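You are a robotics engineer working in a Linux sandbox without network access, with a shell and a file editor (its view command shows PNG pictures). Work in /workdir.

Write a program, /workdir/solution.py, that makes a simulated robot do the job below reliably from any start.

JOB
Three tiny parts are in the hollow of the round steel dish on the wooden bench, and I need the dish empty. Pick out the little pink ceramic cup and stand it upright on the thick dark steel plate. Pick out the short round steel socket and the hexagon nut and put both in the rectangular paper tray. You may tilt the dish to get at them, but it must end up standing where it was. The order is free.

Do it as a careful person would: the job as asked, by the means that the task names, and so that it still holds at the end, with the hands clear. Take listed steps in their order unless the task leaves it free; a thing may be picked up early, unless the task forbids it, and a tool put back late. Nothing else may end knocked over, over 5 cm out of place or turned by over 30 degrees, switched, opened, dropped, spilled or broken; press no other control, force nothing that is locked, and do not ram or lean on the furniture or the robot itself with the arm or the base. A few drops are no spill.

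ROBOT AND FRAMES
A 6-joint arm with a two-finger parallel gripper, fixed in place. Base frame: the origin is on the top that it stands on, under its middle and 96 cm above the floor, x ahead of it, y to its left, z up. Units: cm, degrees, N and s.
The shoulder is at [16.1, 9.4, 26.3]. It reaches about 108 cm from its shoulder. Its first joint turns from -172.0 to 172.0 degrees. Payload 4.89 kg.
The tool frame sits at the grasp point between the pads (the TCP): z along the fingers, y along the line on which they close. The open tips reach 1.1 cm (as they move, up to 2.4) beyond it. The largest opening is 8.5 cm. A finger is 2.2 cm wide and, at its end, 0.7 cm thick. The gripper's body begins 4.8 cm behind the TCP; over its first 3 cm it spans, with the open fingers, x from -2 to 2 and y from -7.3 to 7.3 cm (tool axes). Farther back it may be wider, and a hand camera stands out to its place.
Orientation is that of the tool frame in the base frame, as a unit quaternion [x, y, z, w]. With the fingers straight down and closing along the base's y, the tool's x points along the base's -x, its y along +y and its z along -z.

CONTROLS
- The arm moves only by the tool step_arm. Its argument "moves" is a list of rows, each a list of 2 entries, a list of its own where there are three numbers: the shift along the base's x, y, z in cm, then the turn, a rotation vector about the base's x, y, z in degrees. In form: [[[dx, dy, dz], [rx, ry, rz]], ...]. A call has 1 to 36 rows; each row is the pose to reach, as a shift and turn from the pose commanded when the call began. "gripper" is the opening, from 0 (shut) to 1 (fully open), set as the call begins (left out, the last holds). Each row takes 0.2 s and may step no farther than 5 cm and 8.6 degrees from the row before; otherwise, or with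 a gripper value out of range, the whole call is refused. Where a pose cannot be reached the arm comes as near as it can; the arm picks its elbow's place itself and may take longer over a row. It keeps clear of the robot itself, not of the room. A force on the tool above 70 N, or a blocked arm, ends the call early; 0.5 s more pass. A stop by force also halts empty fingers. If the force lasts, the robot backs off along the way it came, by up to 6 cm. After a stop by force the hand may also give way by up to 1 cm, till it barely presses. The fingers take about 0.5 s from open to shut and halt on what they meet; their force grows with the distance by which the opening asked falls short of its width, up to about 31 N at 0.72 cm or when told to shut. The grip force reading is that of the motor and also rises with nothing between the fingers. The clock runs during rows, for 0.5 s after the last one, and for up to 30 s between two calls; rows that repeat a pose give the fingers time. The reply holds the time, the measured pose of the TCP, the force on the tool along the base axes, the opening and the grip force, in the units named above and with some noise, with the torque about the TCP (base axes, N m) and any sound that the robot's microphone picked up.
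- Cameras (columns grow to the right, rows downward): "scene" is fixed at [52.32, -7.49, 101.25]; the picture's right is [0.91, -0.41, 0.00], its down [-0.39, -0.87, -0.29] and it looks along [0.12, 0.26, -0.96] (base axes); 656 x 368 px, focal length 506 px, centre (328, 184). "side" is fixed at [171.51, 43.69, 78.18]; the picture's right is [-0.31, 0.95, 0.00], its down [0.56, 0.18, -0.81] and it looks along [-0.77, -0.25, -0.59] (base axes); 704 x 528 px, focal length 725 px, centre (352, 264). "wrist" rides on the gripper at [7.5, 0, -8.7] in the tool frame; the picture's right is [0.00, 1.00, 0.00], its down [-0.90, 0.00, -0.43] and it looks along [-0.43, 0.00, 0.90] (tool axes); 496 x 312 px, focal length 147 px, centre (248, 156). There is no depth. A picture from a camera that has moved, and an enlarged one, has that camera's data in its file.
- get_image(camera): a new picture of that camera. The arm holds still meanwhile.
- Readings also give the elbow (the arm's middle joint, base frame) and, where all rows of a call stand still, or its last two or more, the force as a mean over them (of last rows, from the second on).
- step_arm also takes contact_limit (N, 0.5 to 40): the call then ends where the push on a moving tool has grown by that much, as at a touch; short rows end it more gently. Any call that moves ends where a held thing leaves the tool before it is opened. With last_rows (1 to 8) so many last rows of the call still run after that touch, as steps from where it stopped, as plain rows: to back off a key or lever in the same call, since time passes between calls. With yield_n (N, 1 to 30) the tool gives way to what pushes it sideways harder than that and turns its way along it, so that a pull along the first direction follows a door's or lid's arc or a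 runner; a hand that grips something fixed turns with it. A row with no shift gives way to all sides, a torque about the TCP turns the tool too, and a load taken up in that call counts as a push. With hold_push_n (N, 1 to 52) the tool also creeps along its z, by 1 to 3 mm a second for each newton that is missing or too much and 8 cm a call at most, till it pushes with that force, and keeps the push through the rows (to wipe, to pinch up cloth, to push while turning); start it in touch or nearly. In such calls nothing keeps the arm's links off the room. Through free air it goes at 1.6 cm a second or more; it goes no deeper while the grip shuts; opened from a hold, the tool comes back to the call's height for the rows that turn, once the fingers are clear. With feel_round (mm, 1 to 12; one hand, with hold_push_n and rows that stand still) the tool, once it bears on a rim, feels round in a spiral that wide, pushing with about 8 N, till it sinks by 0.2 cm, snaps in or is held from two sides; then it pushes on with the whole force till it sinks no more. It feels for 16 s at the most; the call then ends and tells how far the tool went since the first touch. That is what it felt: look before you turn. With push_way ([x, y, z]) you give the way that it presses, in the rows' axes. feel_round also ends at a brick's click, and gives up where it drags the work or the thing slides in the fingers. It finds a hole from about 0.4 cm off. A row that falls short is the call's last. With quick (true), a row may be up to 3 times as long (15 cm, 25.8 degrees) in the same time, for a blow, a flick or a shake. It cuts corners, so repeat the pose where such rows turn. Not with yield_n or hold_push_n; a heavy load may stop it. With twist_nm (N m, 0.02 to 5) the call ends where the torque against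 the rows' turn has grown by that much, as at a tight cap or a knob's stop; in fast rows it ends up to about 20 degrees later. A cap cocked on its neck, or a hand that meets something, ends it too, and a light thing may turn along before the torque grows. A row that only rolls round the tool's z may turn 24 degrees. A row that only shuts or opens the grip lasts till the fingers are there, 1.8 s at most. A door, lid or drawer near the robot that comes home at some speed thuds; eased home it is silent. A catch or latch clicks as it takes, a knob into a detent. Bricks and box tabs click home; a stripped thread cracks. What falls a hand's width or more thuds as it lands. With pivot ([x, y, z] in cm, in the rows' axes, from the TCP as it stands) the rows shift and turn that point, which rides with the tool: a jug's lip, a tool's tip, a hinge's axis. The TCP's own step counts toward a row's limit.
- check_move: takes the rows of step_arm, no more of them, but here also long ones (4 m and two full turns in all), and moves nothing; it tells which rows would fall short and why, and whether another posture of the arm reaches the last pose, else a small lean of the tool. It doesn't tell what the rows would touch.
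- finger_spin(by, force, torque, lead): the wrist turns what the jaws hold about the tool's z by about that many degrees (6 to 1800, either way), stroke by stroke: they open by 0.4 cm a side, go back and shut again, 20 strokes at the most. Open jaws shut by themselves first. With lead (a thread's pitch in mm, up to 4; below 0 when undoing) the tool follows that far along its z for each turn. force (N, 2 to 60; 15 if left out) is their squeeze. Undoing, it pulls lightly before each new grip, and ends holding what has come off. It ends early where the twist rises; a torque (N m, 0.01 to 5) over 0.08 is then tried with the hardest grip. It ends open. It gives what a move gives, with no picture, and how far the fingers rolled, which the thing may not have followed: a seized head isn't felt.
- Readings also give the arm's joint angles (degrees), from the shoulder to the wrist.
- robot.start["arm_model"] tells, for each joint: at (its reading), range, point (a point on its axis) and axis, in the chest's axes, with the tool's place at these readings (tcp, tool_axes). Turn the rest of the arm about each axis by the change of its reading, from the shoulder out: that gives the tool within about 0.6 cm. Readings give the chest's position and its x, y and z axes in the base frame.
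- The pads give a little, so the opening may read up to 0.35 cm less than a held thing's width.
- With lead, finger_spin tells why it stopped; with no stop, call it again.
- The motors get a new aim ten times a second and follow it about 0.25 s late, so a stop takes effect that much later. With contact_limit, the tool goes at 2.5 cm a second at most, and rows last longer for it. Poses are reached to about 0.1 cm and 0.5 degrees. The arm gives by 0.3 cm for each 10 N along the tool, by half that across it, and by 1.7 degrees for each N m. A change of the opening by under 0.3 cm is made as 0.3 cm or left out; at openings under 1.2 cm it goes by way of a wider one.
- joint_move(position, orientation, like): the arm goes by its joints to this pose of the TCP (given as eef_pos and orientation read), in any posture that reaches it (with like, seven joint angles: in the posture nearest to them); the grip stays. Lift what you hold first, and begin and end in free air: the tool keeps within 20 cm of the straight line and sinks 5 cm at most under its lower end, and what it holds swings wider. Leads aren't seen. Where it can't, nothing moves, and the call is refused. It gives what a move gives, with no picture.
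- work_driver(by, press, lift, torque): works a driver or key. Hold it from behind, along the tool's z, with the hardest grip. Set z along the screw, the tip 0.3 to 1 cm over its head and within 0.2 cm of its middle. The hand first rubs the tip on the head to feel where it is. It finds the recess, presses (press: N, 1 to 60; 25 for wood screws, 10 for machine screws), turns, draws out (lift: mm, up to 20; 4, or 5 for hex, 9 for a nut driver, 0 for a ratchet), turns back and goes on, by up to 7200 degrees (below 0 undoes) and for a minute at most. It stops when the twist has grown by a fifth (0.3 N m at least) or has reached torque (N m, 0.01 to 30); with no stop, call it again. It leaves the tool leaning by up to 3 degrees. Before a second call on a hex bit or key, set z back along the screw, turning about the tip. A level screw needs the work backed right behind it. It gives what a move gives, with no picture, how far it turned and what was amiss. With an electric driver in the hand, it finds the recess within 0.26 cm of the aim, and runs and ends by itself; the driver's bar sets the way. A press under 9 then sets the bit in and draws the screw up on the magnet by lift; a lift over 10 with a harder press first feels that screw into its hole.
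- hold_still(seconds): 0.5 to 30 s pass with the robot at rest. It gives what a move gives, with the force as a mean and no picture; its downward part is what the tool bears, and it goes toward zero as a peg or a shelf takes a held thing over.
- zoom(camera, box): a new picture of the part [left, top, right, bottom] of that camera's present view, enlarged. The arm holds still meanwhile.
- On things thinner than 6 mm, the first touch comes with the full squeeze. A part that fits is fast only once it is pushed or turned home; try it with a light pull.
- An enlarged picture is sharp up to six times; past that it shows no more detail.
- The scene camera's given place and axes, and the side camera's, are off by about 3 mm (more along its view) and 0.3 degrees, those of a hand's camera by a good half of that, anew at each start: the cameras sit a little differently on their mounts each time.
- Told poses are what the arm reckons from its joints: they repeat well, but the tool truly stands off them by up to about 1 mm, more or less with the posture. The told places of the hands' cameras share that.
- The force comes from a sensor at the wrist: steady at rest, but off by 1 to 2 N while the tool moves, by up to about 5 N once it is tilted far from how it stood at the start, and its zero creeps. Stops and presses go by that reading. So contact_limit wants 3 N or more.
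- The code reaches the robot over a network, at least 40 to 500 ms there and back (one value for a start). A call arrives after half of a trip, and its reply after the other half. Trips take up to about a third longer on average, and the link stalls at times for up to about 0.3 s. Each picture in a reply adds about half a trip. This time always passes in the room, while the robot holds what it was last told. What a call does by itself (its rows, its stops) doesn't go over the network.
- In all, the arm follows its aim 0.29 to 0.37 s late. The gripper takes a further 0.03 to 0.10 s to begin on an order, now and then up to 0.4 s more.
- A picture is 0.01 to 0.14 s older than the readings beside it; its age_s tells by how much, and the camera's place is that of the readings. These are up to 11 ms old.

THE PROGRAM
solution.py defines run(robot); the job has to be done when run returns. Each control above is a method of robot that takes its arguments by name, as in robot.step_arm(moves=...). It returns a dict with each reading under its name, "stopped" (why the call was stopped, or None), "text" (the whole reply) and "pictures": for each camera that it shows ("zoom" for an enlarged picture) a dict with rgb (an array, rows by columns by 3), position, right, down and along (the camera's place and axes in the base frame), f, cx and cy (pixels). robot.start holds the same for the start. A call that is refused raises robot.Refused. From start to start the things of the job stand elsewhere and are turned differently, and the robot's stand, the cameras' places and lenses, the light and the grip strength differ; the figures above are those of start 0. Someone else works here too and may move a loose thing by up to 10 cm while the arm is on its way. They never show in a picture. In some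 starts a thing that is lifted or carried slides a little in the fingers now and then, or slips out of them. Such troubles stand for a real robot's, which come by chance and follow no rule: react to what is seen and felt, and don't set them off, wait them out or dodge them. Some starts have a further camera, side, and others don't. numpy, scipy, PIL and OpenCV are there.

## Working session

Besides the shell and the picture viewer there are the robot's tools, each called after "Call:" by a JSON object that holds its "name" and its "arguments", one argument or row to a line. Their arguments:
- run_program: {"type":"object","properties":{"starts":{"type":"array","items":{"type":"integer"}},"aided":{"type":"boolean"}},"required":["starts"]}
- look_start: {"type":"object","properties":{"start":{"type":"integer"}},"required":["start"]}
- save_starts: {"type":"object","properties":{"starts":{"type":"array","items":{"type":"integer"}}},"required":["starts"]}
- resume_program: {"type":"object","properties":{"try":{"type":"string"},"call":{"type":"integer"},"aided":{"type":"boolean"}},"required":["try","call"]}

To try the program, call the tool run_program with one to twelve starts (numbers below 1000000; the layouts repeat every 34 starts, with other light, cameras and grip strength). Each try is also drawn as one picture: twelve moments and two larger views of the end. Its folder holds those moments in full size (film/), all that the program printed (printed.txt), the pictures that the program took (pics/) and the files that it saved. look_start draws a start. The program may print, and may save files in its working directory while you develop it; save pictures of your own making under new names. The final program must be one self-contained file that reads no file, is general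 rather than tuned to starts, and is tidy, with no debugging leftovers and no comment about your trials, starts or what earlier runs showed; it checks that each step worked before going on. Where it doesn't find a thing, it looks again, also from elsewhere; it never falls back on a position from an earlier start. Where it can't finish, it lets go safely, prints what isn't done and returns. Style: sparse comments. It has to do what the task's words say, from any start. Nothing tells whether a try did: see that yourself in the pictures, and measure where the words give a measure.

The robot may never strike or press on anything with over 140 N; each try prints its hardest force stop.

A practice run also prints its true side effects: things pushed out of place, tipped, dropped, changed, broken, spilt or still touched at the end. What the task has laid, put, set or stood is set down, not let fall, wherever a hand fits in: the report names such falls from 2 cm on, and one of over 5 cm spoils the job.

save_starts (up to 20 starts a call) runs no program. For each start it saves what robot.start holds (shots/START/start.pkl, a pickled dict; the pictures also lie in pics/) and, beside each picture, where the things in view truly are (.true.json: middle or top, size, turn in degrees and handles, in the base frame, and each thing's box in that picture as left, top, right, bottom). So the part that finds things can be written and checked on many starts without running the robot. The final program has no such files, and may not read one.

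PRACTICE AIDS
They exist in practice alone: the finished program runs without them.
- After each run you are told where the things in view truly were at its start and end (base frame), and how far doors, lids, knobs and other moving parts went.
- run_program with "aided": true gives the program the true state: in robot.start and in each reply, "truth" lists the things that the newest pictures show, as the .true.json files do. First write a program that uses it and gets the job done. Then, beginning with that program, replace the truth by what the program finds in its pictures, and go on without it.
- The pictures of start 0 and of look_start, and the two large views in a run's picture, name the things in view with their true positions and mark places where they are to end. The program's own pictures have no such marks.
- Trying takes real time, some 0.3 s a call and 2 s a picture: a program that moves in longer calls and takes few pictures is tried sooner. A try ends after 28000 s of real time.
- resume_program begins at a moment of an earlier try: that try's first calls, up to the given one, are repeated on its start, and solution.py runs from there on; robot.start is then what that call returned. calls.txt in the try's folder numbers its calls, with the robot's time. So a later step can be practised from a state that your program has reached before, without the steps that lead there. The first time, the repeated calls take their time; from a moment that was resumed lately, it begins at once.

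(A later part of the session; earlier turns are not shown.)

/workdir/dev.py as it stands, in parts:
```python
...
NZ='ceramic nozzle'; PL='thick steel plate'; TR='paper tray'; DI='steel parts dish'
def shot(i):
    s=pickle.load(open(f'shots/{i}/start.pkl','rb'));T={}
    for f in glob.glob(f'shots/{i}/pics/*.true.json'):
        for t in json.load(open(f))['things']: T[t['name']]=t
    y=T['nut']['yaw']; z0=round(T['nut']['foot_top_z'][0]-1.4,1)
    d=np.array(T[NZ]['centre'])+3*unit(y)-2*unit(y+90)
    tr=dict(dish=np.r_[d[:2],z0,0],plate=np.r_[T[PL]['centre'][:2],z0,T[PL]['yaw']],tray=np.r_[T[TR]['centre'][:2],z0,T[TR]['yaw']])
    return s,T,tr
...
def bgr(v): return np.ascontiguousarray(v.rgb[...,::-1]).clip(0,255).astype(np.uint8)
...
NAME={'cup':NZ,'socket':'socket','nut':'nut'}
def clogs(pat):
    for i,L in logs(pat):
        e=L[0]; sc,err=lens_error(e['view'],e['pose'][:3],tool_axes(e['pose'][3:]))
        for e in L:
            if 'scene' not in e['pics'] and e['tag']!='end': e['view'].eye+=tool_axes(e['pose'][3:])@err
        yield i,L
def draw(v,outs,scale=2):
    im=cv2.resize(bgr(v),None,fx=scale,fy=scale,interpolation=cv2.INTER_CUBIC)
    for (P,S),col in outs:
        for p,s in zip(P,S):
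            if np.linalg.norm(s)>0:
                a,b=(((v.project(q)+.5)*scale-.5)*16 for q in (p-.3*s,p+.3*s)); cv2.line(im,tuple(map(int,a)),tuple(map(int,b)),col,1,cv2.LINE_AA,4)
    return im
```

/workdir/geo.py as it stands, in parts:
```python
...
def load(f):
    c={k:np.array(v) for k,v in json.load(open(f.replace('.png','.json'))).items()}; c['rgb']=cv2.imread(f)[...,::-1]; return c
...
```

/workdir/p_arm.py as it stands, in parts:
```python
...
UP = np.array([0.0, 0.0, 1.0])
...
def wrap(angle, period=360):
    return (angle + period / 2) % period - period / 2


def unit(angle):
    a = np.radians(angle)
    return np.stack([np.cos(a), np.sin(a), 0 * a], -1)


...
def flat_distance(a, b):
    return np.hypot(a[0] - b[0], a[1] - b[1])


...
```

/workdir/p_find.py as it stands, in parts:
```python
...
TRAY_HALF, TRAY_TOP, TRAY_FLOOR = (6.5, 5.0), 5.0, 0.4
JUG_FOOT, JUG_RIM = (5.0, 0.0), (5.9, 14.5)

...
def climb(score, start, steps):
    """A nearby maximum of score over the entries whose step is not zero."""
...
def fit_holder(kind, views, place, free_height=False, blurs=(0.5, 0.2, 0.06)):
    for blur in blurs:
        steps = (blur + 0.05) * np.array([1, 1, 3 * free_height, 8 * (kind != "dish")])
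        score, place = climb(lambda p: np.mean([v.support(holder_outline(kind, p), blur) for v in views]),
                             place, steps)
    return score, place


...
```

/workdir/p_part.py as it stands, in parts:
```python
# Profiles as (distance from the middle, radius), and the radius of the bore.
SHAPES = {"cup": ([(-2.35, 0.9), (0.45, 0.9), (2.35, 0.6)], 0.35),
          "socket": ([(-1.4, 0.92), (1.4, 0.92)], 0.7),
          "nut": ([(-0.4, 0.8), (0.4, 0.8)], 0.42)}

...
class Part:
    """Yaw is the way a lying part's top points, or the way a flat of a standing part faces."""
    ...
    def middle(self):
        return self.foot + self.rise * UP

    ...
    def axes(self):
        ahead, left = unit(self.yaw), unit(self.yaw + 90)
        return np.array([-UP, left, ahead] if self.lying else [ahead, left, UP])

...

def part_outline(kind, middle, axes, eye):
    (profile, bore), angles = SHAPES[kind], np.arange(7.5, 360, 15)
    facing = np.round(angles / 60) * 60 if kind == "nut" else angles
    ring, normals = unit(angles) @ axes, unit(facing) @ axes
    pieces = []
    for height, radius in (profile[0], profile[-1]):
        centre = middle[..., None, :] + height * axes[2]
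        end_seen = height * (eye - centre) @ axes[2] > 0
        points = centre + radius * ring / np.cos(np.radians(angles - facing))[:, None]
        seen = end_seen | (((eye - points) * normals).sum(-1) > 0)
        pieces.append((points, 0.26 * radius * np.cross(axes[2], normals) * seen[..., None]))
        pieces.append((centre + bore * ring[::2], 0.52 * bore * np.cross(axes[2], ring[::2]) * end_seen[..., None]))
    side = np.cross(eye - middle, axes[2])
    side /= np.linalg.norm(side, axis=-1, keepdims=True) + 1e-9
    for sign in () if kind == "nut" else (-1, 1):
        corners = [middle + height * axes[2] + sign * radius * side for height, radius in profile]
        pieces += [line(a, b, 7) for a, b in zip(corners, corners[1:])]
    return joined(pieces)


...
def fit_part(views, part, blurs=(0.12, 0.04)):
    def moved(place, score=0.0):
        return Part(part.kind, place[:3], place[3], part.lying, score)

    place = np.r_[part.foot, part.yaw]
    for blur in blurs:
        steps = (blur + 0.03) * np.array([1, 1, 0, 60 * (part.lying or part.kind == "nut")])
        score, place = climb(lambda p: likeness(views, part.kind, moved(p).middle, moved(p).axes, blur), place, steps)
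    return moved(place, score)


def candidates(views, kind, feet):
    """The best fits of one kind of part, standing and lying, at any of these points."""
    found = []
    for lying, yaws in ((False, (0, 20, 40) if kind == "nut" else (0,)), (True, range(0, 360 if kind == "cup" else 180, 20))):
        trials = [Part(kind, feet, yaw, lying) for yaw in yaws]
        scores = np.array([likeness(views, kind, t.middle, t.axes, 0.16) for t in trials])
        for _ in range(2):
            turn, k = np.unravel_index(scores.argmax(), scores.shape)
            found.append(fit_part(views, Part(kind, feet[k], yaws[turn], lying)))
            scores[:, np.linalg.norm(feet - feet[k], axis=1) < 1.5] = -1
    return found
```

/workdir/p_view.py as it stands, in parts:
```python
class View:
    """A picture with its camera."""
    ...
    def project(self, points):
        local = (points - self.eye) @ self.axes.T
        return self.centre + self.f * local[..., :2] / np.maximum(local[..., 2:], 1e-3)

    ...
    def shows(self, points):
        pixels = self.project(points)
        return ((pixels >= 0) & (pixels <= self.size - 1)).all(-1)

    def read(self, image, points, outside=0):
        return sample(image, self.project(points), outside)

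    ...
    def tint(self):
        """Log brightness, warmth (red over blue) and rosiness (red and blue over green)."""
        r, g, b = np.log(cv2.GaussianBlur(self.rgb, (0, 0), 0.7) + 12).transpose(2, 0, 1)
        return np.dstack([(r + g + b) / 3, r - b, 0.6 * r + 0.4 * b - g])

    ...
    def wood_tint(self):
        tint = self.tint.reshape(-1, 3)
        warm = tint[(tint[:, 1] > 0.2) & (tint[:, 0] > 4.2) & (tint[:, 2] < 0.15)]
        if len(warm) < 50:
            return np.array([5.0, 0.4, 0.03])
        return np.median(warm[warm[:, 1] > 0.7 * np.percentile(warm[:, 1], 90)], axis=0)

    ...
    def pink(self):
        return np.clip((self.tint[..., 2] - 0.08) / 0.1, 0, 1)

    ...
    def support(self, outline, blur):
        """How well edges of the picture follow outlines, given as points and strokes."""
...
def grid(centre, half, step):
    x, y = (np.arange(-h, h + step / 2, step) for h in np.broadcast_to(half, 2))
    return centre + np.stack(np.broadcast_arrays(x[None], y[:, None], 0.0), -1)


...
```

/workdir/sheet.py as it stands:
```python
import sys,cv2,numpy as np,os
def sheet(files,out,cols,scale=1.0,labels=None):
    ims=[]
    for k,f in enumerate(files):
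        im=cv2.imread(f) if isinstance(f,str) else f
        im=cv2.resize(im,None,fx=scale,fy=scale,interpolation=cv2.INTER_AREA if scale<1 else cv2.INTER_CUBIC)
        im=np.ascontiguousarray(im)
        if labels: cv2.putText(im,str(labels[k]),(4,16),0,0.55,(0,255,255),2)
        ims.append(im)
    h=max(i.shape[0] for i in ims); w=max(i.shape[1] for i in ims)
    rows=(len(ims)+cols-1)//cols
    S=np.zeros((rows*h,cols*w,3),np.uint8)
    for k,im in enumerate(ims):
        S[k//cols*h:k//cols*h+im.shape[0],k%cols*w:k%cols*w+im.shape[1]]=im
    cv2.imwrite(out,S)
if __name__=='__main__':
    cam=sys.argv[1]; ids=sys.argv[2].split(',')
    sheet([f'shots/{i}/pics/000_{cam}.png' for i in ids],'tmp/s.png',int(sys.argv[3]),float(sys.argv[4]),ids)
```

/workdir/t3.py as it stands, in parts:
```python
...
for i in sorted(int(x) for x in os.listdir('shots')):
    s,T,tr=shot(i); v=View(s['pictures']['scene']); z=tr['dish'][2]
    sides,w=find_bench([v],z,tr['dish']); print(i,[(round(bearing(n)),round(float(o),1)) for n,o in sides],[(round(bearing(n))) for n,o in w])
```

```bash
cd /workdir && cat > t6.py <<'EOF'
from dev import *
ims=[]
for i,L in clogs('007_*'):
    if i not in (1,3,18): continue
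    z0=round(L[0]['truth']['nut']['foot_top_z'][0]-1.4,1)
    vs=[L[1]['view'],L[2]['view']]; T=L[1]['truth']
    for kind,n in NAME.items():
        c=np.array(T[n]['centre']); p=fit_part(vs,Part(kind,np.r_[c[:2],z0+1.4],T[n]['yaw']+30,False))
        hv=[e for e in L if e['tag']=='hover_'+n][0]['view']
        for v in (vs[0],hv):
            s=6 if v is not hv else 2.4
            im=draw(v,[(part_outline(kind,p.middle,p.axes,v.eye),(0,255,0))],s); u=((v.project(p.middle)+.5)*s).astype(int)
            im=cv2.copyMakeBorder(im,200,200,200,200,0); ims.append(im[u[1]+40:u[1]+360,u[0]+40:u[0]+360])
sheet(ims,'tmp/s.png',6,1)
EOF
python t6.py
```

```text
(no output)
```

View /workdir/tmp/s.png

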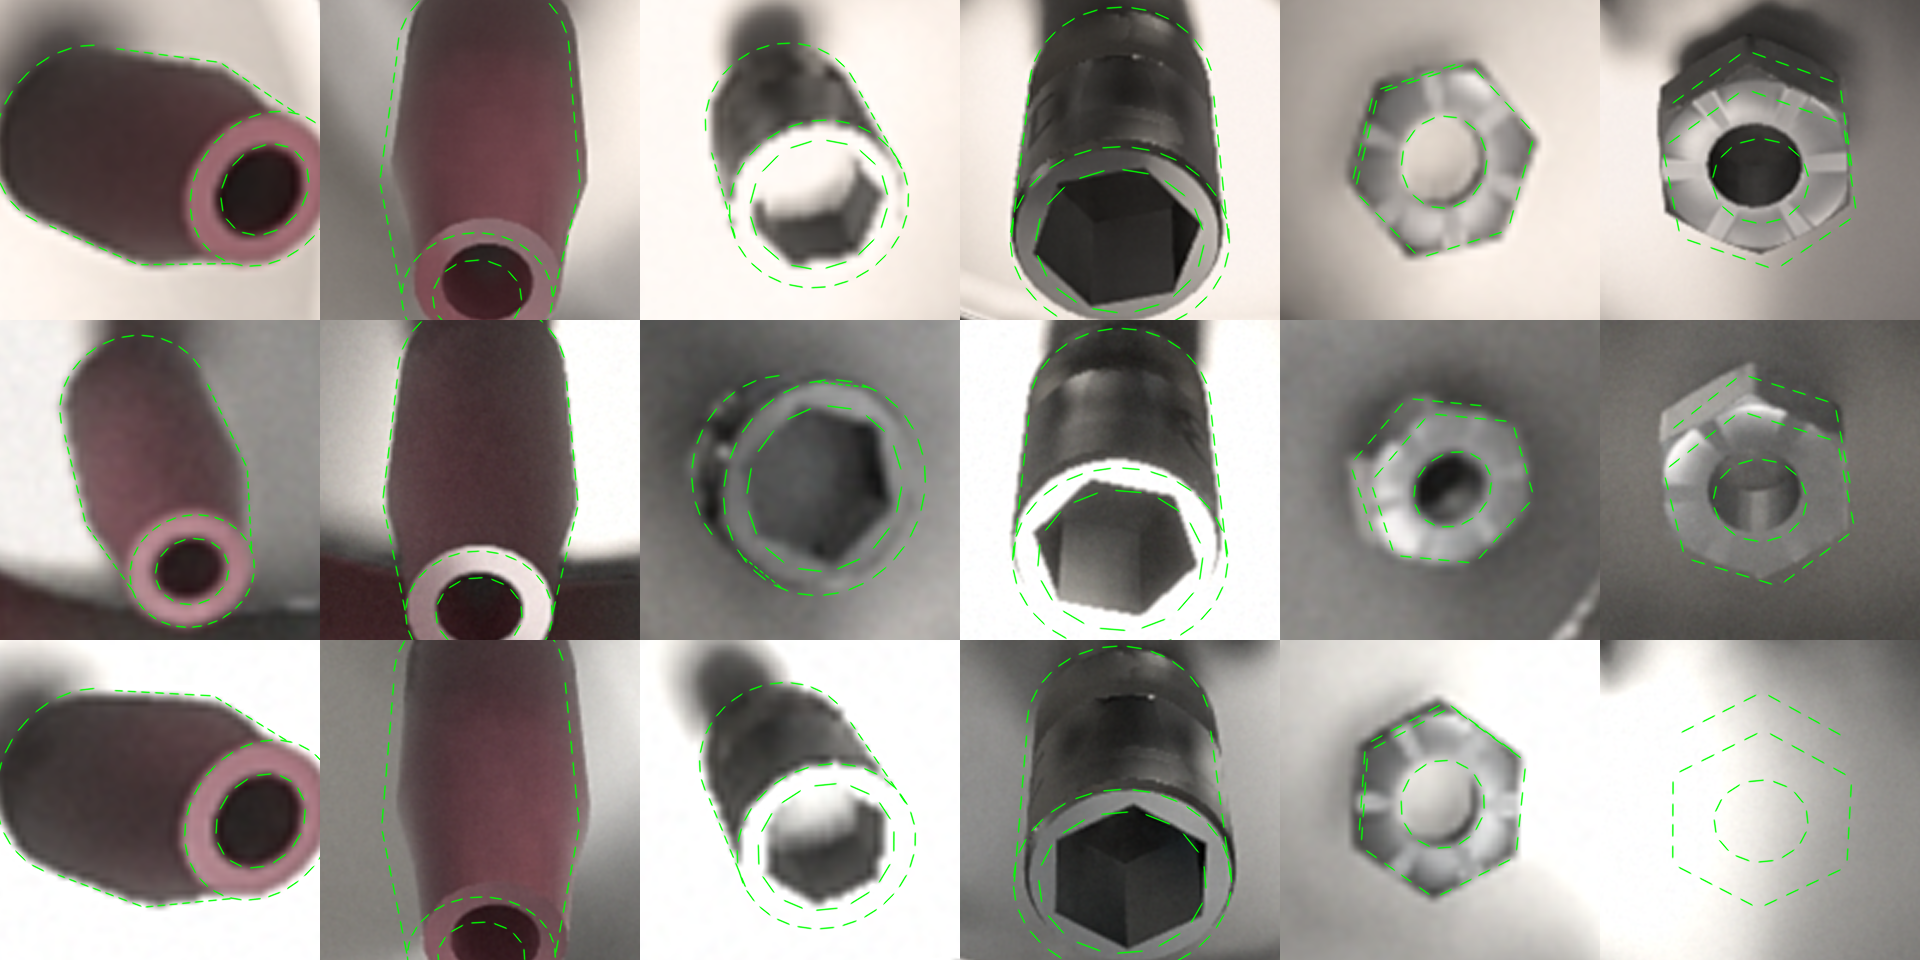

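```bash
cd /workdir && python - <<'EOF'
s=open('/workdir/p_part.py').read()
a=s.index('def part_outline'); b=s.index('    side = np.cross')
s=s[:a]+'''def ring(radius, axes, hexagon):
    """Spokes, normals and strokes of a circle or a hexagon round the third axis."""
    angles = np.arange(7.5, 360, 15)
    facing = np.round(angles / 60) * 60 if hexagon else angles
    spokes = radius * unit(angles) / np.cos(np.radians(angles - facing))[:, None]
    return spokes @ axes, unit(facing) @ axes, radius * np.radians(15) * unit(facing + 90) @ axes


def part_outline(kind, middle, axes, eye):
    (profile, bore), pieces = SHAPES[kind], []
    for height, radius in (profile[0], profile[-1]):
        centre = middle[..., None, :] + height * axes[2]
        end_seen = height * (eye - centre) @ axes[2] > 0
        spokes, normals, strokes = ring(radius, axes, kind == "nut")
        seen = end_seen | (((eye - centre - spokes) * normals).sum(-1) > 0)
        pieces.append((centre + spokes, strokes * seen[..., None]))
        if end_seen.any():
            spokes, _, strokes = ring(bore, axes, kind == "socket")
            pieces.append((centre + spokes, strokes * end_seen[..., None]))
'''+s[b:]
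s=s.replace('60 * (part.lying or part.kind == "nut")','100 * (part.lying or part.kind != "cup")').replace('(0, 20, 40) if kind == "nut" else (0,)','(0,) if kind == "cup" else (0, 20, 40)')
s=s.replace('(1.4, 0.92)], 0.7)','(1.4, 0.92)], 0.63)')
open('/workdir/p_part.py','w').write(s)
EOF
cat > t7.py <<'EOF'
from dev import *
import dev
D={k:[] for k in NAME}
for i,L in clogs('007_*'):
    z0=round(L[0]['truth']['nut']['foot_top_z'][0]-1.4,1)
    vs=[L[1]['view'],L[2]['view']]; T=L[1]['truth']
    sc,d=fit_holder('dish',vs,np.r_[T[DI]['centre'][:2],z0,0],True)
    out=''
    for kind,n in NAME.items():
        c=np.array(T[n]['centre']); p=max((fit_part(vs,Part(kind,np.r_[c[:2],d[2]+1.4],y,False)) for y in (0,20,40)),key=lambda p:p.score)
        D[kind].append((vs,p))
        body=p.middle+np.linspace(-.7,.7,5)[:,None]*SHAPES[kind][0][0][0]*UP
        out+=' %s %.2f y%.0f rose %s'%(kind,p.score,wrap(p.yaw-T[n]['yaw']-30,60),np.array([v.read(v.tint,body)[:,2] for v in vs]).mean(0).round(2))
    print(i,out,vs[0].wood_tint.round(2))
def mk(kind,x):
    if kind=='cup': return ([(-2.35,x[0]),(x[1],x[0]),(x[2],x[3])],x[4])
    return ([(-SH[kind],x[0]),(x[1],x[2])],x[3])
SH=dict(socket=1.4,nut=.4)
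for kind,x0 in (('cup',[.9,.45,2.35,.6,.35]),('socket',[.92,1.4,.92,.63]),('nut',[.8,.4,.8,.42])):
    x=np.array(x0)
    for it in range(2):
        def f(x):
            SHAPES[kind]=mk(kind,x); return np.mean([v.support(part_outline(kind,p.middle,p.axes,v.eye),.04) for vs,p in D[kind] for v in vs])
        s0=f(x); s,x=climb(f,x,np.full(len(x),.04)); f(x); print(kind,round(s0,3),round(s,3),x.round(2))
        D[kind]=[(vs,fit_part(vs,p,(.04,))) for vs,p in D[kind]]
EOF
python t7.py
```

```text
1  cup 0.54 y-10 rose [0.21 0.26 0.29 0.25 0.22] socket 0.34 y-2 rose [0.   0.01 0.01 0.01 0.01] nut 0.36 y-4 rose [0.01 0.01 0.01 0.01 0.01] [4.87 0.41 0.03]
11  cup 0.41 y-10 rose [0.21 0.24 0.24 0.26 0.2 ] socket 0.33 y-5 rose [-0.02 -0.01 -0.02 -0.01  0.01] nut 0.36 y-5 rose [-0.01 -0.01 -0.01 -0.01 -0.01] [4.73 0.31 0.01]
12  cup 0.43 y-25 rose [0.13 0.24 0.25 0.22 0.2 ] socket 0.31 y-1 rose [-0.01 -0.   -0.01 -0.   -0.  ] nut 0.38 y1 rose [-0.01 -0.01 -0.01 -0.01 -0.01] [4.89 0.31 0.02]
14  cup 0.50 y20 rose [0.19 0.22 0.27 0.21 0.22] socket 0.32 y1 rose [-0.   -0.01 -0.01  0.    0.  ] nut 0.36 y5 rose [-0.01 -0.01 -0.01 -0.01 -0.01] [4.94 0.25 0.01]
18  cup 0.53 y-30 rose [0.21 0.22 0.21 0.2  0.18] socket 0.34 y3 rose [-0.01 -0.   -0.   -0.   -0.01] nut 0.48 y8 rose [-0.01 -0.01 -0.01 -0.   -0.  ] [5.03 0.36 0.02]
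29  cup 0.49 y-5 rose [0.24 0.27 0.29 0.22 0.21] socket 0.32 y0 rose [-0.   -0.    0.    0.    0.02] nut 0.34 y-8 rose [0.01 0.01 0.01 0.01 0.01] [4.71 0.3  0.02]
3  cup 0.33 y10 rose [0.14 0.23 0.25 0.23 0.18] socket 0.30 y2 rose [-0.  0. -0.  0. -0.] nut 0.32 y-2 rose [-0.01 -0.02 -0.01 -0.01 -0.01] [4.77 0.36 0.02]
30  cup 0.52 y0 rose [0.24 0.25 0.25 0.26 0.21] socket 0.34 y1 rose [-0.01 -0.   -0.01 -0.   -0.  ] nut 0.39 y-6 rose [-0.01 -0.01 -0.   -0.   -0.  ] [4.89 0.32 0.02]
4  cup 0.32 y-30 rose [0.16 0.22 0.25 0.2  0.18] socket 0.32 y-0 rose [-0.01 -0.02 -0.02 -0.    0.01] nut 0.37 y-0 rose [-0.   -0.01 -0.   -0.   -0.01] [4.78 0.29 0.02]
5  cup 0.49 y-10 rose [0.16 0.25 0.29 0.26 0.23] socket 0.32 y1 rose [ 0.01  0.   -0.    0.    0.01] nut 0.37 y-4 rose [0.   0.01 0.01 0.01 0.  ] [4.76 0.37 0.03]
7  cup 0.33 y10 rose [0.14 0.22 0.22 0.26 0.18] socket 0.31 y-3 rose [-0.   -0.   -0.01  0.    0.03] nut 0.35 y-2 rose [ 0.  0.  0.  0. -0.] [4.69 0.31 0.02]
8  cup 0.53 y-10 rose [0.22 0.27 0.28 0.31 0.21] socket 0.36 y-1 rose [0.01 0.01 0.   0.01 0.04] nut 0.36 y-5 rose [0.01 0.01 0.02 0.02 0.02] [4.82 0.36 0.04]
cup 0.532 0.57 [0.86 0.54 2.24 0.6  0.34]
cup 0.574 0.578 [0.87 0.12 2.21 0.6  0.34]
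socket 0.338 0.41 [0.9  1.02 0.77 0.72]
socket 0.416 0.417 [0.9  0.99 0.77 0.73]
nut 0.369 0.434 [0.85 0.26 0.86 0.42]
nut 0.462 0.466 [0.86 0.21 0.87 0.42]
```

```bash
cd /workdir && python - <<'EOF'
s=open('/workdir/p_part.py').read()
s=s.replace('([(-2.35, 0.9), (0.45, 0.9), (2.35, 0.6)], 0.35)','([(-2.3, 0.87), (0.35, 0.87), (2.3, 0.6)], 0.34)').replace('([(-1.4, 0.92), (1.4, 0.92)], 0.63)','([(-1.35, 0.9), (1.35, 0.9)], 0.63)').replace('([(-0.4, 0.8), (0.4, 0.8)], 0.42)','([(-0.33, 0.85), (0.33, 0.85)], 0.42)')
open('/workdir/p_part.py','w').write(s)
s=open('/workdir/p_view.py').read()
s=s.replace('(self.tint[..., 2] - 0.08) / 0.1','(self.tint[..., 2] - 0.06) / 0.08')
open('/workdir/p_view.py','w').write(s)
from dev import *
ims=[];lab=[]
for i in (0,3,5,7,12,14,18,19,26):
    s,T,tr=shot(i); v=View(s['pictures']['scene']); t=cv2.GaussianBlur(v.tint,(0,0),1.2)-v.wood_tint
    ims.append(np.r_[bgr(v),np.dstack([np.clip(.5+t[...,k]*g,0,1)*255 for k,g in ((0,1),(1,3),(2,12))]).astype(np.uint8)]); lab.append(i)
sheet(ims,'tmp/s.png',5,.6,lab)
EOF
grep -rh -i "jug" runs/007_start18/*.txt runs/007_start18/pics/*.json 2>/dev/null | head -3 | cut -c1-600; ls runs/007_start18; python - <<'EOF'
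import pickle
L=pickle.load(open('/workdir/runs/007_start18/log.pkl','rb')); 
for n,t in L[-1]['truth'].items(): print(n,t)
EOF
```

```text
calls.txt
film
film.png
log.pkl
pics
printed.txt
solution.py
trace.txt
ceramic nozzle {'name': 'ceramic nozzle', 'centre': [20.2, -29.8, 3.6], 'size': [1.8, 1.8, 4.7], 'yaw': 143.0, 'tilt': 0, 'foot_top_z': [1.2, 5.9]}
thick steel plate {'name': 'thick steel plate', 'centre': [19.4, -27.6, 0.6], 'size': [16.0, 9.0, 1.2], 'yaw': -161.0, 'tilt': 0, 'foot_top_z': [0.0, 1.2]}
socket {'name': 'socket', 'centre': [78.4, -13.1, 1.8], 'size': [1.9, 1.8, 2.8], 'yaw': -102.0, 'tilt': 0, 'foot_top_z': [0.4, 3.2]}
paper tray {'name': 'paper tray', 'centre': [78.5, -15.0, 2.5], 'size': [13.0, 10.0, 5.0], 'yaw': -28.0, 'tilt': 0, 'foot_top_z': [0.0, 5.0]}
nut {'name': 'nut', 'centre': [76.8, -16.1, 0.8], 'size': [1.9, 1.6, 0.8], 'yaw': -179.0, 'tilt': 0, 'foot_top_z': [0.4, 1.2]}
measuring jug {'name': 'measuring jug', 'centre': [23.3, -10.6, 7.3], 'size': [17.3, 12.0, 14.5], 'yaw': 0.0, 'tilt': 0, 'foot_top_z': [0.0, 14.5], 'handles': [[31.3, -10.6, 8.0]]}
steel parts dish {'name': 'steel parts dish', 'centre': [58.2, -15.0, 2.1], 'size': [15.0, 14.6, 4.2], 'yaw': 180.0, 'tilt': 0, 'foot_top_z': [0.0, 4.2]}
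right fitting bench drawer {'name': 'right fitting bench drawer', 'centre': [42.3, -9.6, -13.9], 'handles': [[42.3, -29.4, -11.5]], 'moves': 'slides', 'axis': [0.0, -1.0, 0.0], 'now': 0.0, 'shut_open': [0.0, 38.5]}
```

View /workdir/tmp/s.png

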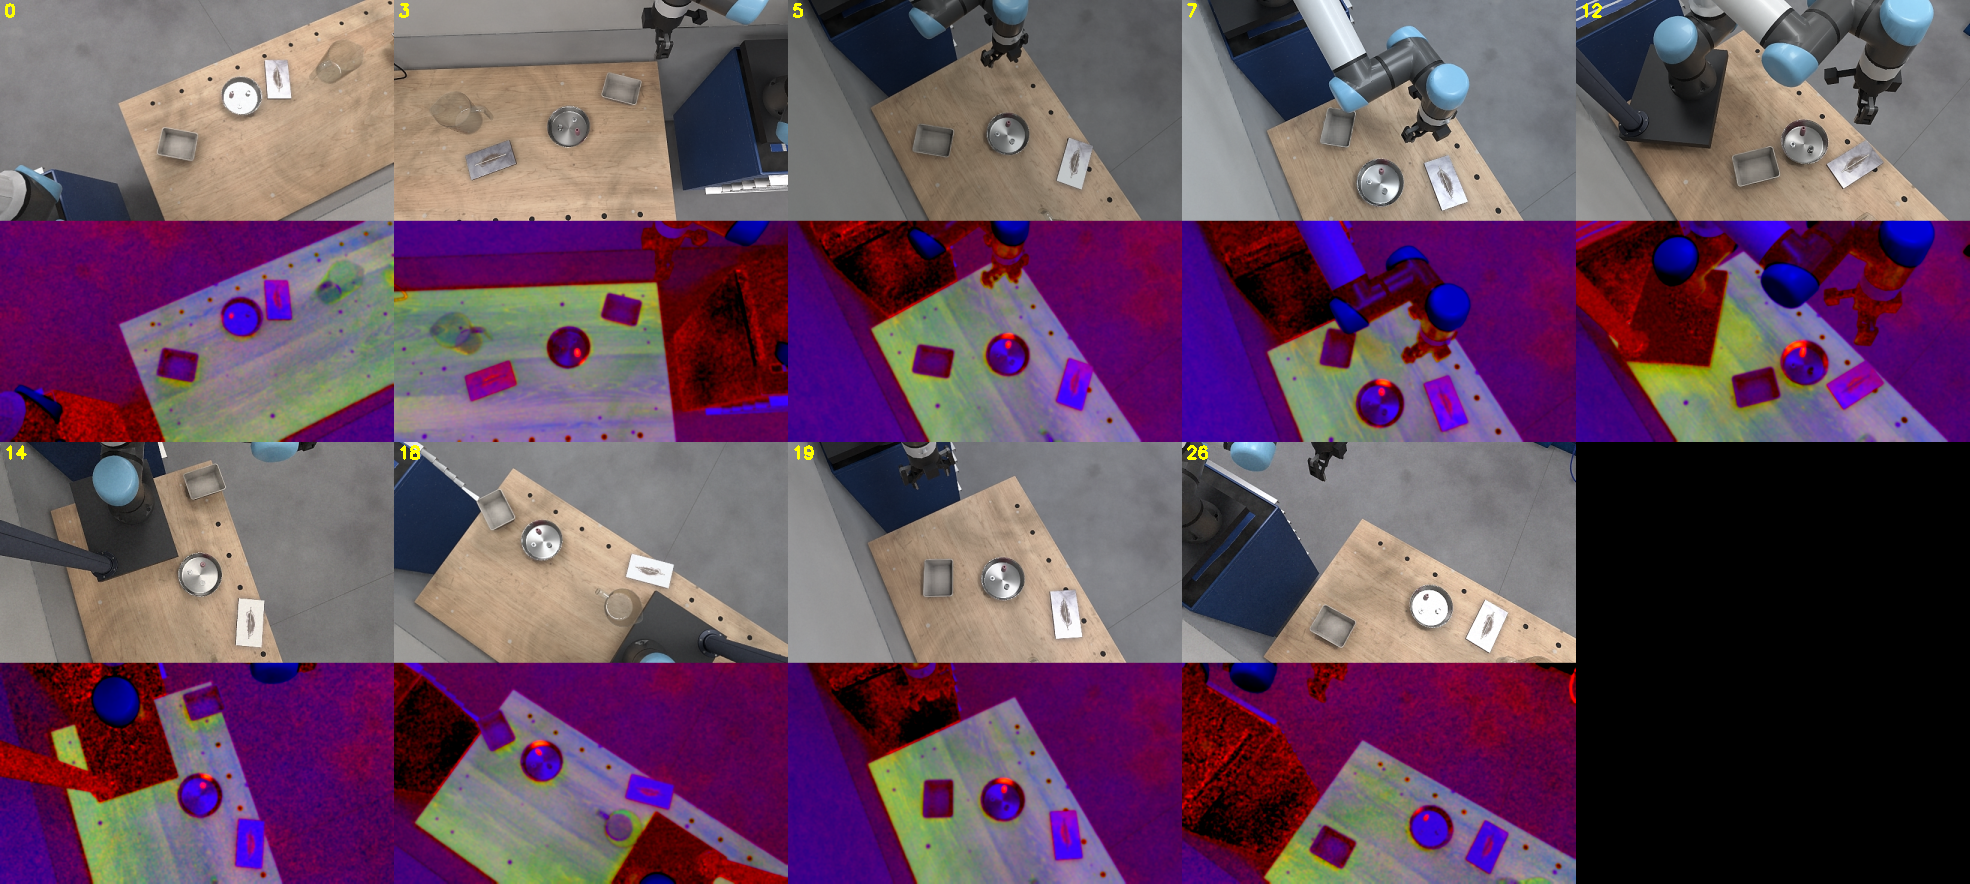

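```bash
cd /workdir && cat > t8.py <<'EOF'
from dev import *
ims=[];lab=[]
SHAPES['jug']=([(-7.25,5),(7.25,5.9)],5.7)
for i,L in clogs('00[57]_*'):
    T=L[-1]['truth']
    if 'measuring jug' not in T: print(i,'none'); continue
    j=T['measuring jug']; c=np.array(j['centre']); print(i,j['centre'],j['yaw'],j.get('handles'),'to plate',flat_distance(c,T[PL]['centre']).round(1),flat_distance(j['handles'][0],T[PL]['centre']).round(1))
    v=L[-1]['view']
    if not v.shows(c) or len(ims)>11: continue
    c=c-2.65*unit(j['yaw'])*0
    im=draw(v,[(part_outline('jug',c,np.eye(3),v.eye),(0,255,0))],3); u=((v.project(c)+.5)*3).astype(int)
    im=cv2.copyMakeBorder(im,200,200,200,200,0); ims.append(im[u[1]:u[1]+400,u[0]:u[0]+400]); lab.append(i)
sheet(ims,'tmp/s.png',4,1,lab)
EOF
python t8.py
```

```text
Traceback (most recent call last):
  File "/workdir/t8.py", line 4, in <module>
    for i,L in clogs('00[57]_*'):
               ~~~~~^^^^^^^^^^^^
  File "/workdir/dev.py", line 26, in clogs
    e=L[0]; sc,err=lens_error(e['view'],e['pose'][:3],tool_axes(e['pose'][3:]))
                                                      ~~~~~~~~~^^^^^^^^^^^^^^^
  File "p_arm.py", line 39, in tool_axes
    return Rotation.from_euler("ZYX", np.multiply(angles, [1, -1, 1]), degrees=True).as_matrix() * [-1, 1, -1]
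                                      ~~~~~~~~~~~^^^^^^^^^^^^^^^^^^^^
ValueError: operands could not be broadcast together with shapes (0,) (3,) 
```

View /workdir/tmp/s.png

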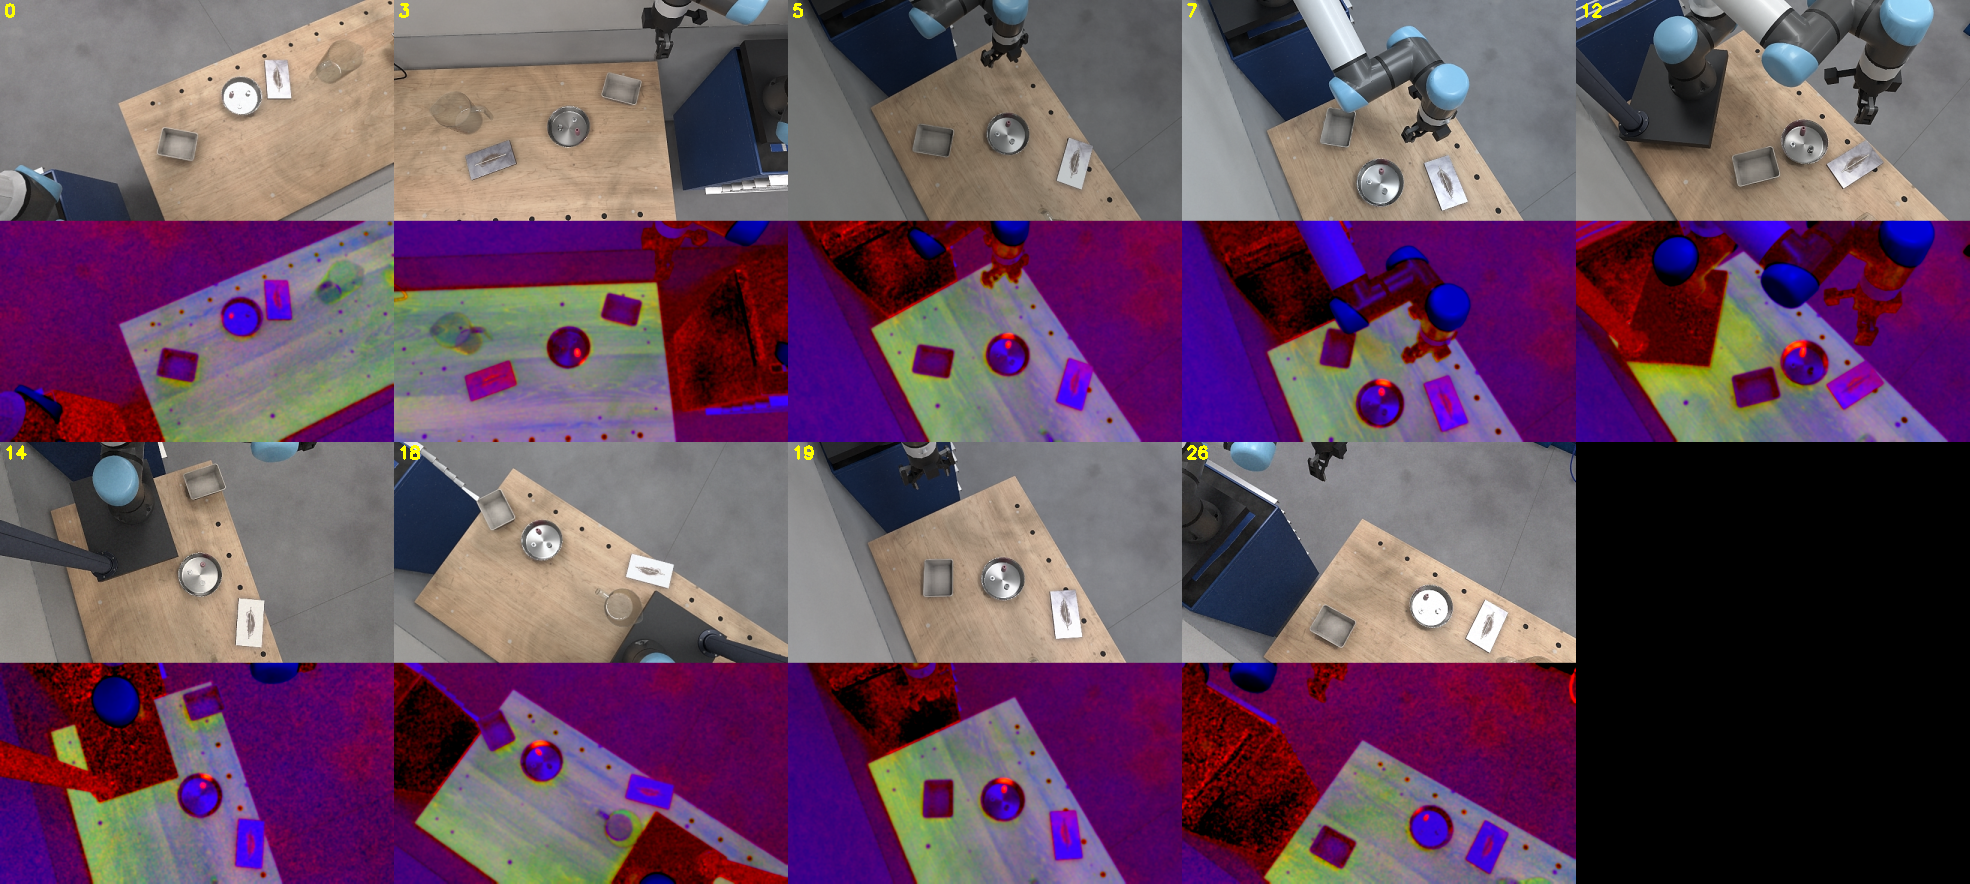

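```bash
cd /workdir && sed -i "s/clogs('00\[57\]_\*')/logs('007_*')/" t8.py && python t8.py
```

```text
1 [110.0, 19.3, -0.7] 180.0 [[102.0, 19.3, 0.0]] to plate 21.2 16.1
11 [123.7, 15.6, -0.7] 180.0 [[115.7, 15.6, 0.0]] to plate 22.3 15.0
12 [65.3, -43.2, 7.3] 135.0 [[59.6, -37.5, 8.0]] to plate 23.7 17.4
14 [15.5, -64.3, 7.3] 90.0 [[15.5, -56.3, 8.0]] to plate 20.9 16.7
18 [23.3, -10.6, 7.3] 0.0 [[31.3, -10.6, 8.0]] to plate 17.4 20.8
29 [64.0, -41.9, 7.3] 135.0 [[58.3, -36.2, 8.0]] to plate 18.6 10.6
3 [110.0, -2.6, -0.7] 180.0 [[102.0, -2.6, 0.0]] to plate 16.3 14.5
30 [15.5, -73.5, 7.3] 90.0 [[15.5, -65.5, 8.0]] to plate 18.2 14.9
4 [110.0, -6.1, -0.7] 180.0 [[102.0, -6.1, 0.0]] to plate 17.6 19.2
5 [115.0, 9.3, -0.7] -180.0 [[107.0, 9.3, 0.0]] to plate 24.2 20.5
7 [115.0, -1.8, -0.7] -180.0 [[107.0, -1.8, 0.0]] to plate 34.7 29.3
8 [110.0, 10.6, -0.7] 180.0 [[102.0, 10.6, 0.0]] to plate 19.0 16.5
```

View /workdir/tmp/s.png

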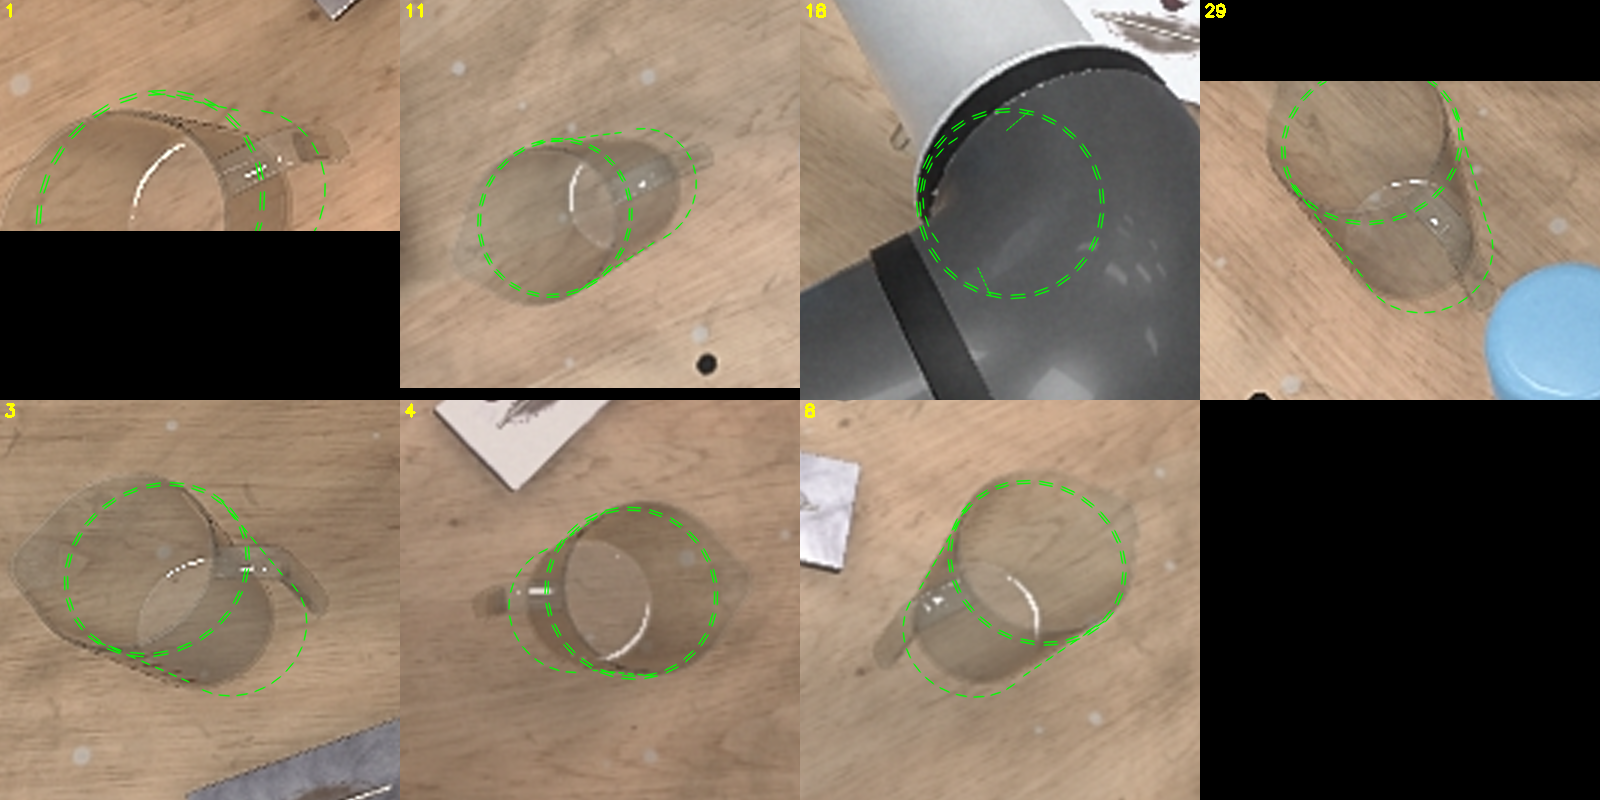

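```bash
cd /workdir && python - <<'EOF'
s=open('/workdir/p_find.py').read()
s=s.replace('JUG_FOOT, JUG_RIM = (5.0, 0.0), (5.9, 14.5)','JUG_FOOT, JUG_RIM = (4.6, 0.0), (5.9, 14.5)')
s+='''

def find_jug(views, centre):
    """The clear jug shows as wood that is a little darker and greener inside its outline than outside."""
    feet, spokes = grid(centre, 50, 0.8).reshape(-1, 1, 3), unit(np.arange(0, 360, 12))
    total = 0
    for view in views:
        facing = ((view.eye - feet) * (spokes - 0.09 * UP)).sum(-1, keepdims=True) > JUG_FOOT[0]
        outline = feet + np.where(facing, *(r * spokes + z * UP for r, z in (JUG_FOOT, JUG_RIM)))
        shade = np.dstack([cv2.GaussianBlur(view.tint @ np.float32([1, 0, 5]), (0, 0), 0.8), view.tint[..., 1]])
        inner, outer = (view.read(shade, outline + side * spokes) for side in (-0.9, 0.9))
        on_wood = np.minimum(inner[..., 1], outer[..., 1]) > 0.5 * view.wood_tint[1]
        total += (np.clip((outer - inner)[..., 0] / 0.15, -1, 1) * on_wood).mean(-1)
    return total.max(), feet[total.argmax(), 0], total, feet[:,0]
'''
open('/workdir/p_find.py','w').write(s)
EOF
cat > t9.py <<'EOF'
from dev import *
for i,L in clogs('007_*'):
    T=L[-1]['truth']; j=T['measuring jug']; c=np.array(j['centre'])-unit(j['yaw']); s,_,tr=shot(i); out=str(i)
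    sv=View(s['pictures']['scene'])
    for vs in ([sv],[L[0]['view']],[sv,L[0]['view']]):
        t0=time.time(); sc,f,tot,feet=find_jug(vs,tr['plate'][:3]); d=np.hypot(*(feet-c)[:,:2].T)
        out+=' | true %.2f false %.2f err %.1f'%(tot[d<3].max(),tot[d>8].max(),flat_distance(f,c))
    print(out,'%.1f'%(time.time()-t0))
EOF
python t9.py
```

```text
1 | true 0.48 false 0.50 err 48.1 | true 0.32 false 0.48 err 13.3 | true 0.71 false 0.79 err 49.2 0.2
11 | true 0.89 false 0.42 err 0.3 | true 0.43 false 0.43 err 17.1 | true 1.31 false 0.70 err 0.5 0.2
12 | true 0.05 false 0.51 err 34.5 | true 0.23 false 0.43 err 25.0 | true 0.23 false 0.48 err 41.8 0.1
14 | true 0.12 false 0.45 err 64.3 | true 0.23 false 0.36 err 11.4 | true 0.30 false 0.73 err 64.4 0.1
18 | true 0.70 false 0.41 err 0.2 | true 0.00 false 0.50 err 32.8 | true 0.70 false 0.63 err 0.2 0.1
29 | true 0.57 false 0.45 err 0.9 | true 0.25 false 0.40 err 23.7 | true 0.79 false 0.63 err 0.5 0.2
3 | true 0.94 false 0.43 err 1.5 | true 0.40 false 0.43 err 25.9 | true 1.21 false 0.57 err 0.8 0.1
30 | true 0.00 false 0.49 err 63.0 | true 0.29 false 0.43 err 26.6 | true 0.29 false 0.67 err 57.8 0.2
4 | true 0.88 false 0.41 err 0.4 | true 0.44 false 0.40 err 0.4 | true 1.33 false 0.58 err 0.4 0.1
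5 | true 0.07 false 0.41 err 35.8 | true 0.35 false 0.47 err 20.0 | true 0.36 false 0.55 err 19.6 0.2
7 | true 0.00 false 0.41 err 55.7 | true 0.45 false 0.40 err 0.5 | true 0.45 false 0.60 err 41.2 0.2
8 | true 0.84 false 0.44 err 0.3 | true 0.35 false 0.45 err 39.1 | true 1.14 false 0.58 err 0.3 0.2
```

```bash
cd /workdir && grep -h "SLIDE\|MOVED\|LOST" runs/00[3-7]_*/printed.txt | cut -c1-220; python - <<'EOF'
from dev import *
ims=[];lab=[]
for i,L in clogs('007_*'):
    if i not in (1,3,18,30): continue
    for t in ('held_'+NZ,'held2_'+NZ,'held2_socket','held2_nut','at_'+NZ,'at_nut'):
        e=[e for e in L if e['tag']==t][0]; ims.append(bgr(e['view'])); lab.append(f'{i} {t[:9]}')
sheet(ims,'tmp/s.png',6,.66,lab)
EOF
```

```text
   !!MOVED socket [91.1, 15.0, -5.2] 0.0 -> [87.6, 17.8, -5.2] 5.0 0 t 58.5
   !!MOVED paper tray [54.6, 18.4, -5.5] -139.0 -> [55.4, 19.0, -5.5] -139.0 0 t 81.1
   !!MOVED socket [97.0, 10.0, -5.2] 0.0 -> [92.4, 13.2, -5.2] -2.0 0 t 48.1
   !!MOVED paper tray [55.0, 0.9, -5.5] -97.0 -> [55.2, 1.9, -5.5] -97.0 0 t 66.0
   !!MOVED nut [83.3, 7.0, -6.2] 0.0 -> [85.8, 13.4, -6.2] 7.0 0 t 83.2
   !!MOVED socket [46.6, -6.1, -6.2] 39.0 -> [46.0, -5.2, -6.2] 39.0 0 t 99.3
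   !!MOVED paper tray [47.9, -5.2, -5.5] 126.0 -> [47.2, -4.3, -5.5] 126.0 0 t 99.3
SLIDE nut carry [0.12 0.   2.  ] [ 0.16 -0.06  1.69] at [63.5, -2.1, 0.8] tilt 1 w 1.61 tcp [63.67, -2.15, 2.49] 
SLIDE nut open [0.19 0.02 1.44] [0.19 0.03 2.04] at [63.5, -2.0, -7.2] tilt 0 w 2.79 tcp [63.64, -2.13, -5.16] 
SLIDE socket open [ 0.06 -0.06  1.59] [0.07 0.22 1.74] at [31.6, 2.7, 1.8] tilt 0 w 2.77 tcp [32.12, 2.8, 3.47] 
MOVED socket [44.4, -16.1, 2.8] -> [44.0, -13.1, 2.8] tilt 0 during to hover tcp [44.38, -16.06, 10.49]
SLIDE socket open [-0.03  0.01  1.63] [ 0.18 -0.25  1.78] at [30.1, 8.7, 1.8] tilt 0 w 2.77 tcp [30.63, 9.0, 3.5] 
MOVED socket [30.1, 8.7, 1.8] -> [30.3, 9.1, 1.8] tilt 0 during open tcp [27.69, 10.21, 3.26]
MOVED paper tray [28.9, 10.3, 2.5] -> [29.1, 10.8, 2.5] tilt 0 during open tcp [27.69, 10.21, 3.26]
SLIDE nut open [ 0.03 -0.01  2.24] [0.04 0.23 2.55] at [27.0, 10.1, 0.8] tilt 0 w 2.85 tcp [27.69, 10.21, 3.26] 
MOVED nut [73.0, -1.2, -6.2] -> [76.1, 0.6, -6.2] tilt 0 during to low tcp [73.02, -1.18, -0.58]
MOVED nut [76.1, 0.6, -6.2] -> [78.1, 1.8, -6.2] tilt 0 during hover_nut tcp None
SLIDE ceramic nozzle carry [-0.08  0.02  0.97] [ 0.05 -0.03  0.74] at [105.1, 11.0, 1.8] tilt 1 w 1.79 tcp [104.83, 11.0, 2.49] 
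SLIDE socket open [-0.06 -0.03  1.64] [-0.06 -0.06  2.8 ] at [69.9, -11.1, -6.2] tilt 0 w 2.81 tcp [69.87, -11.01, -3.4] 
```

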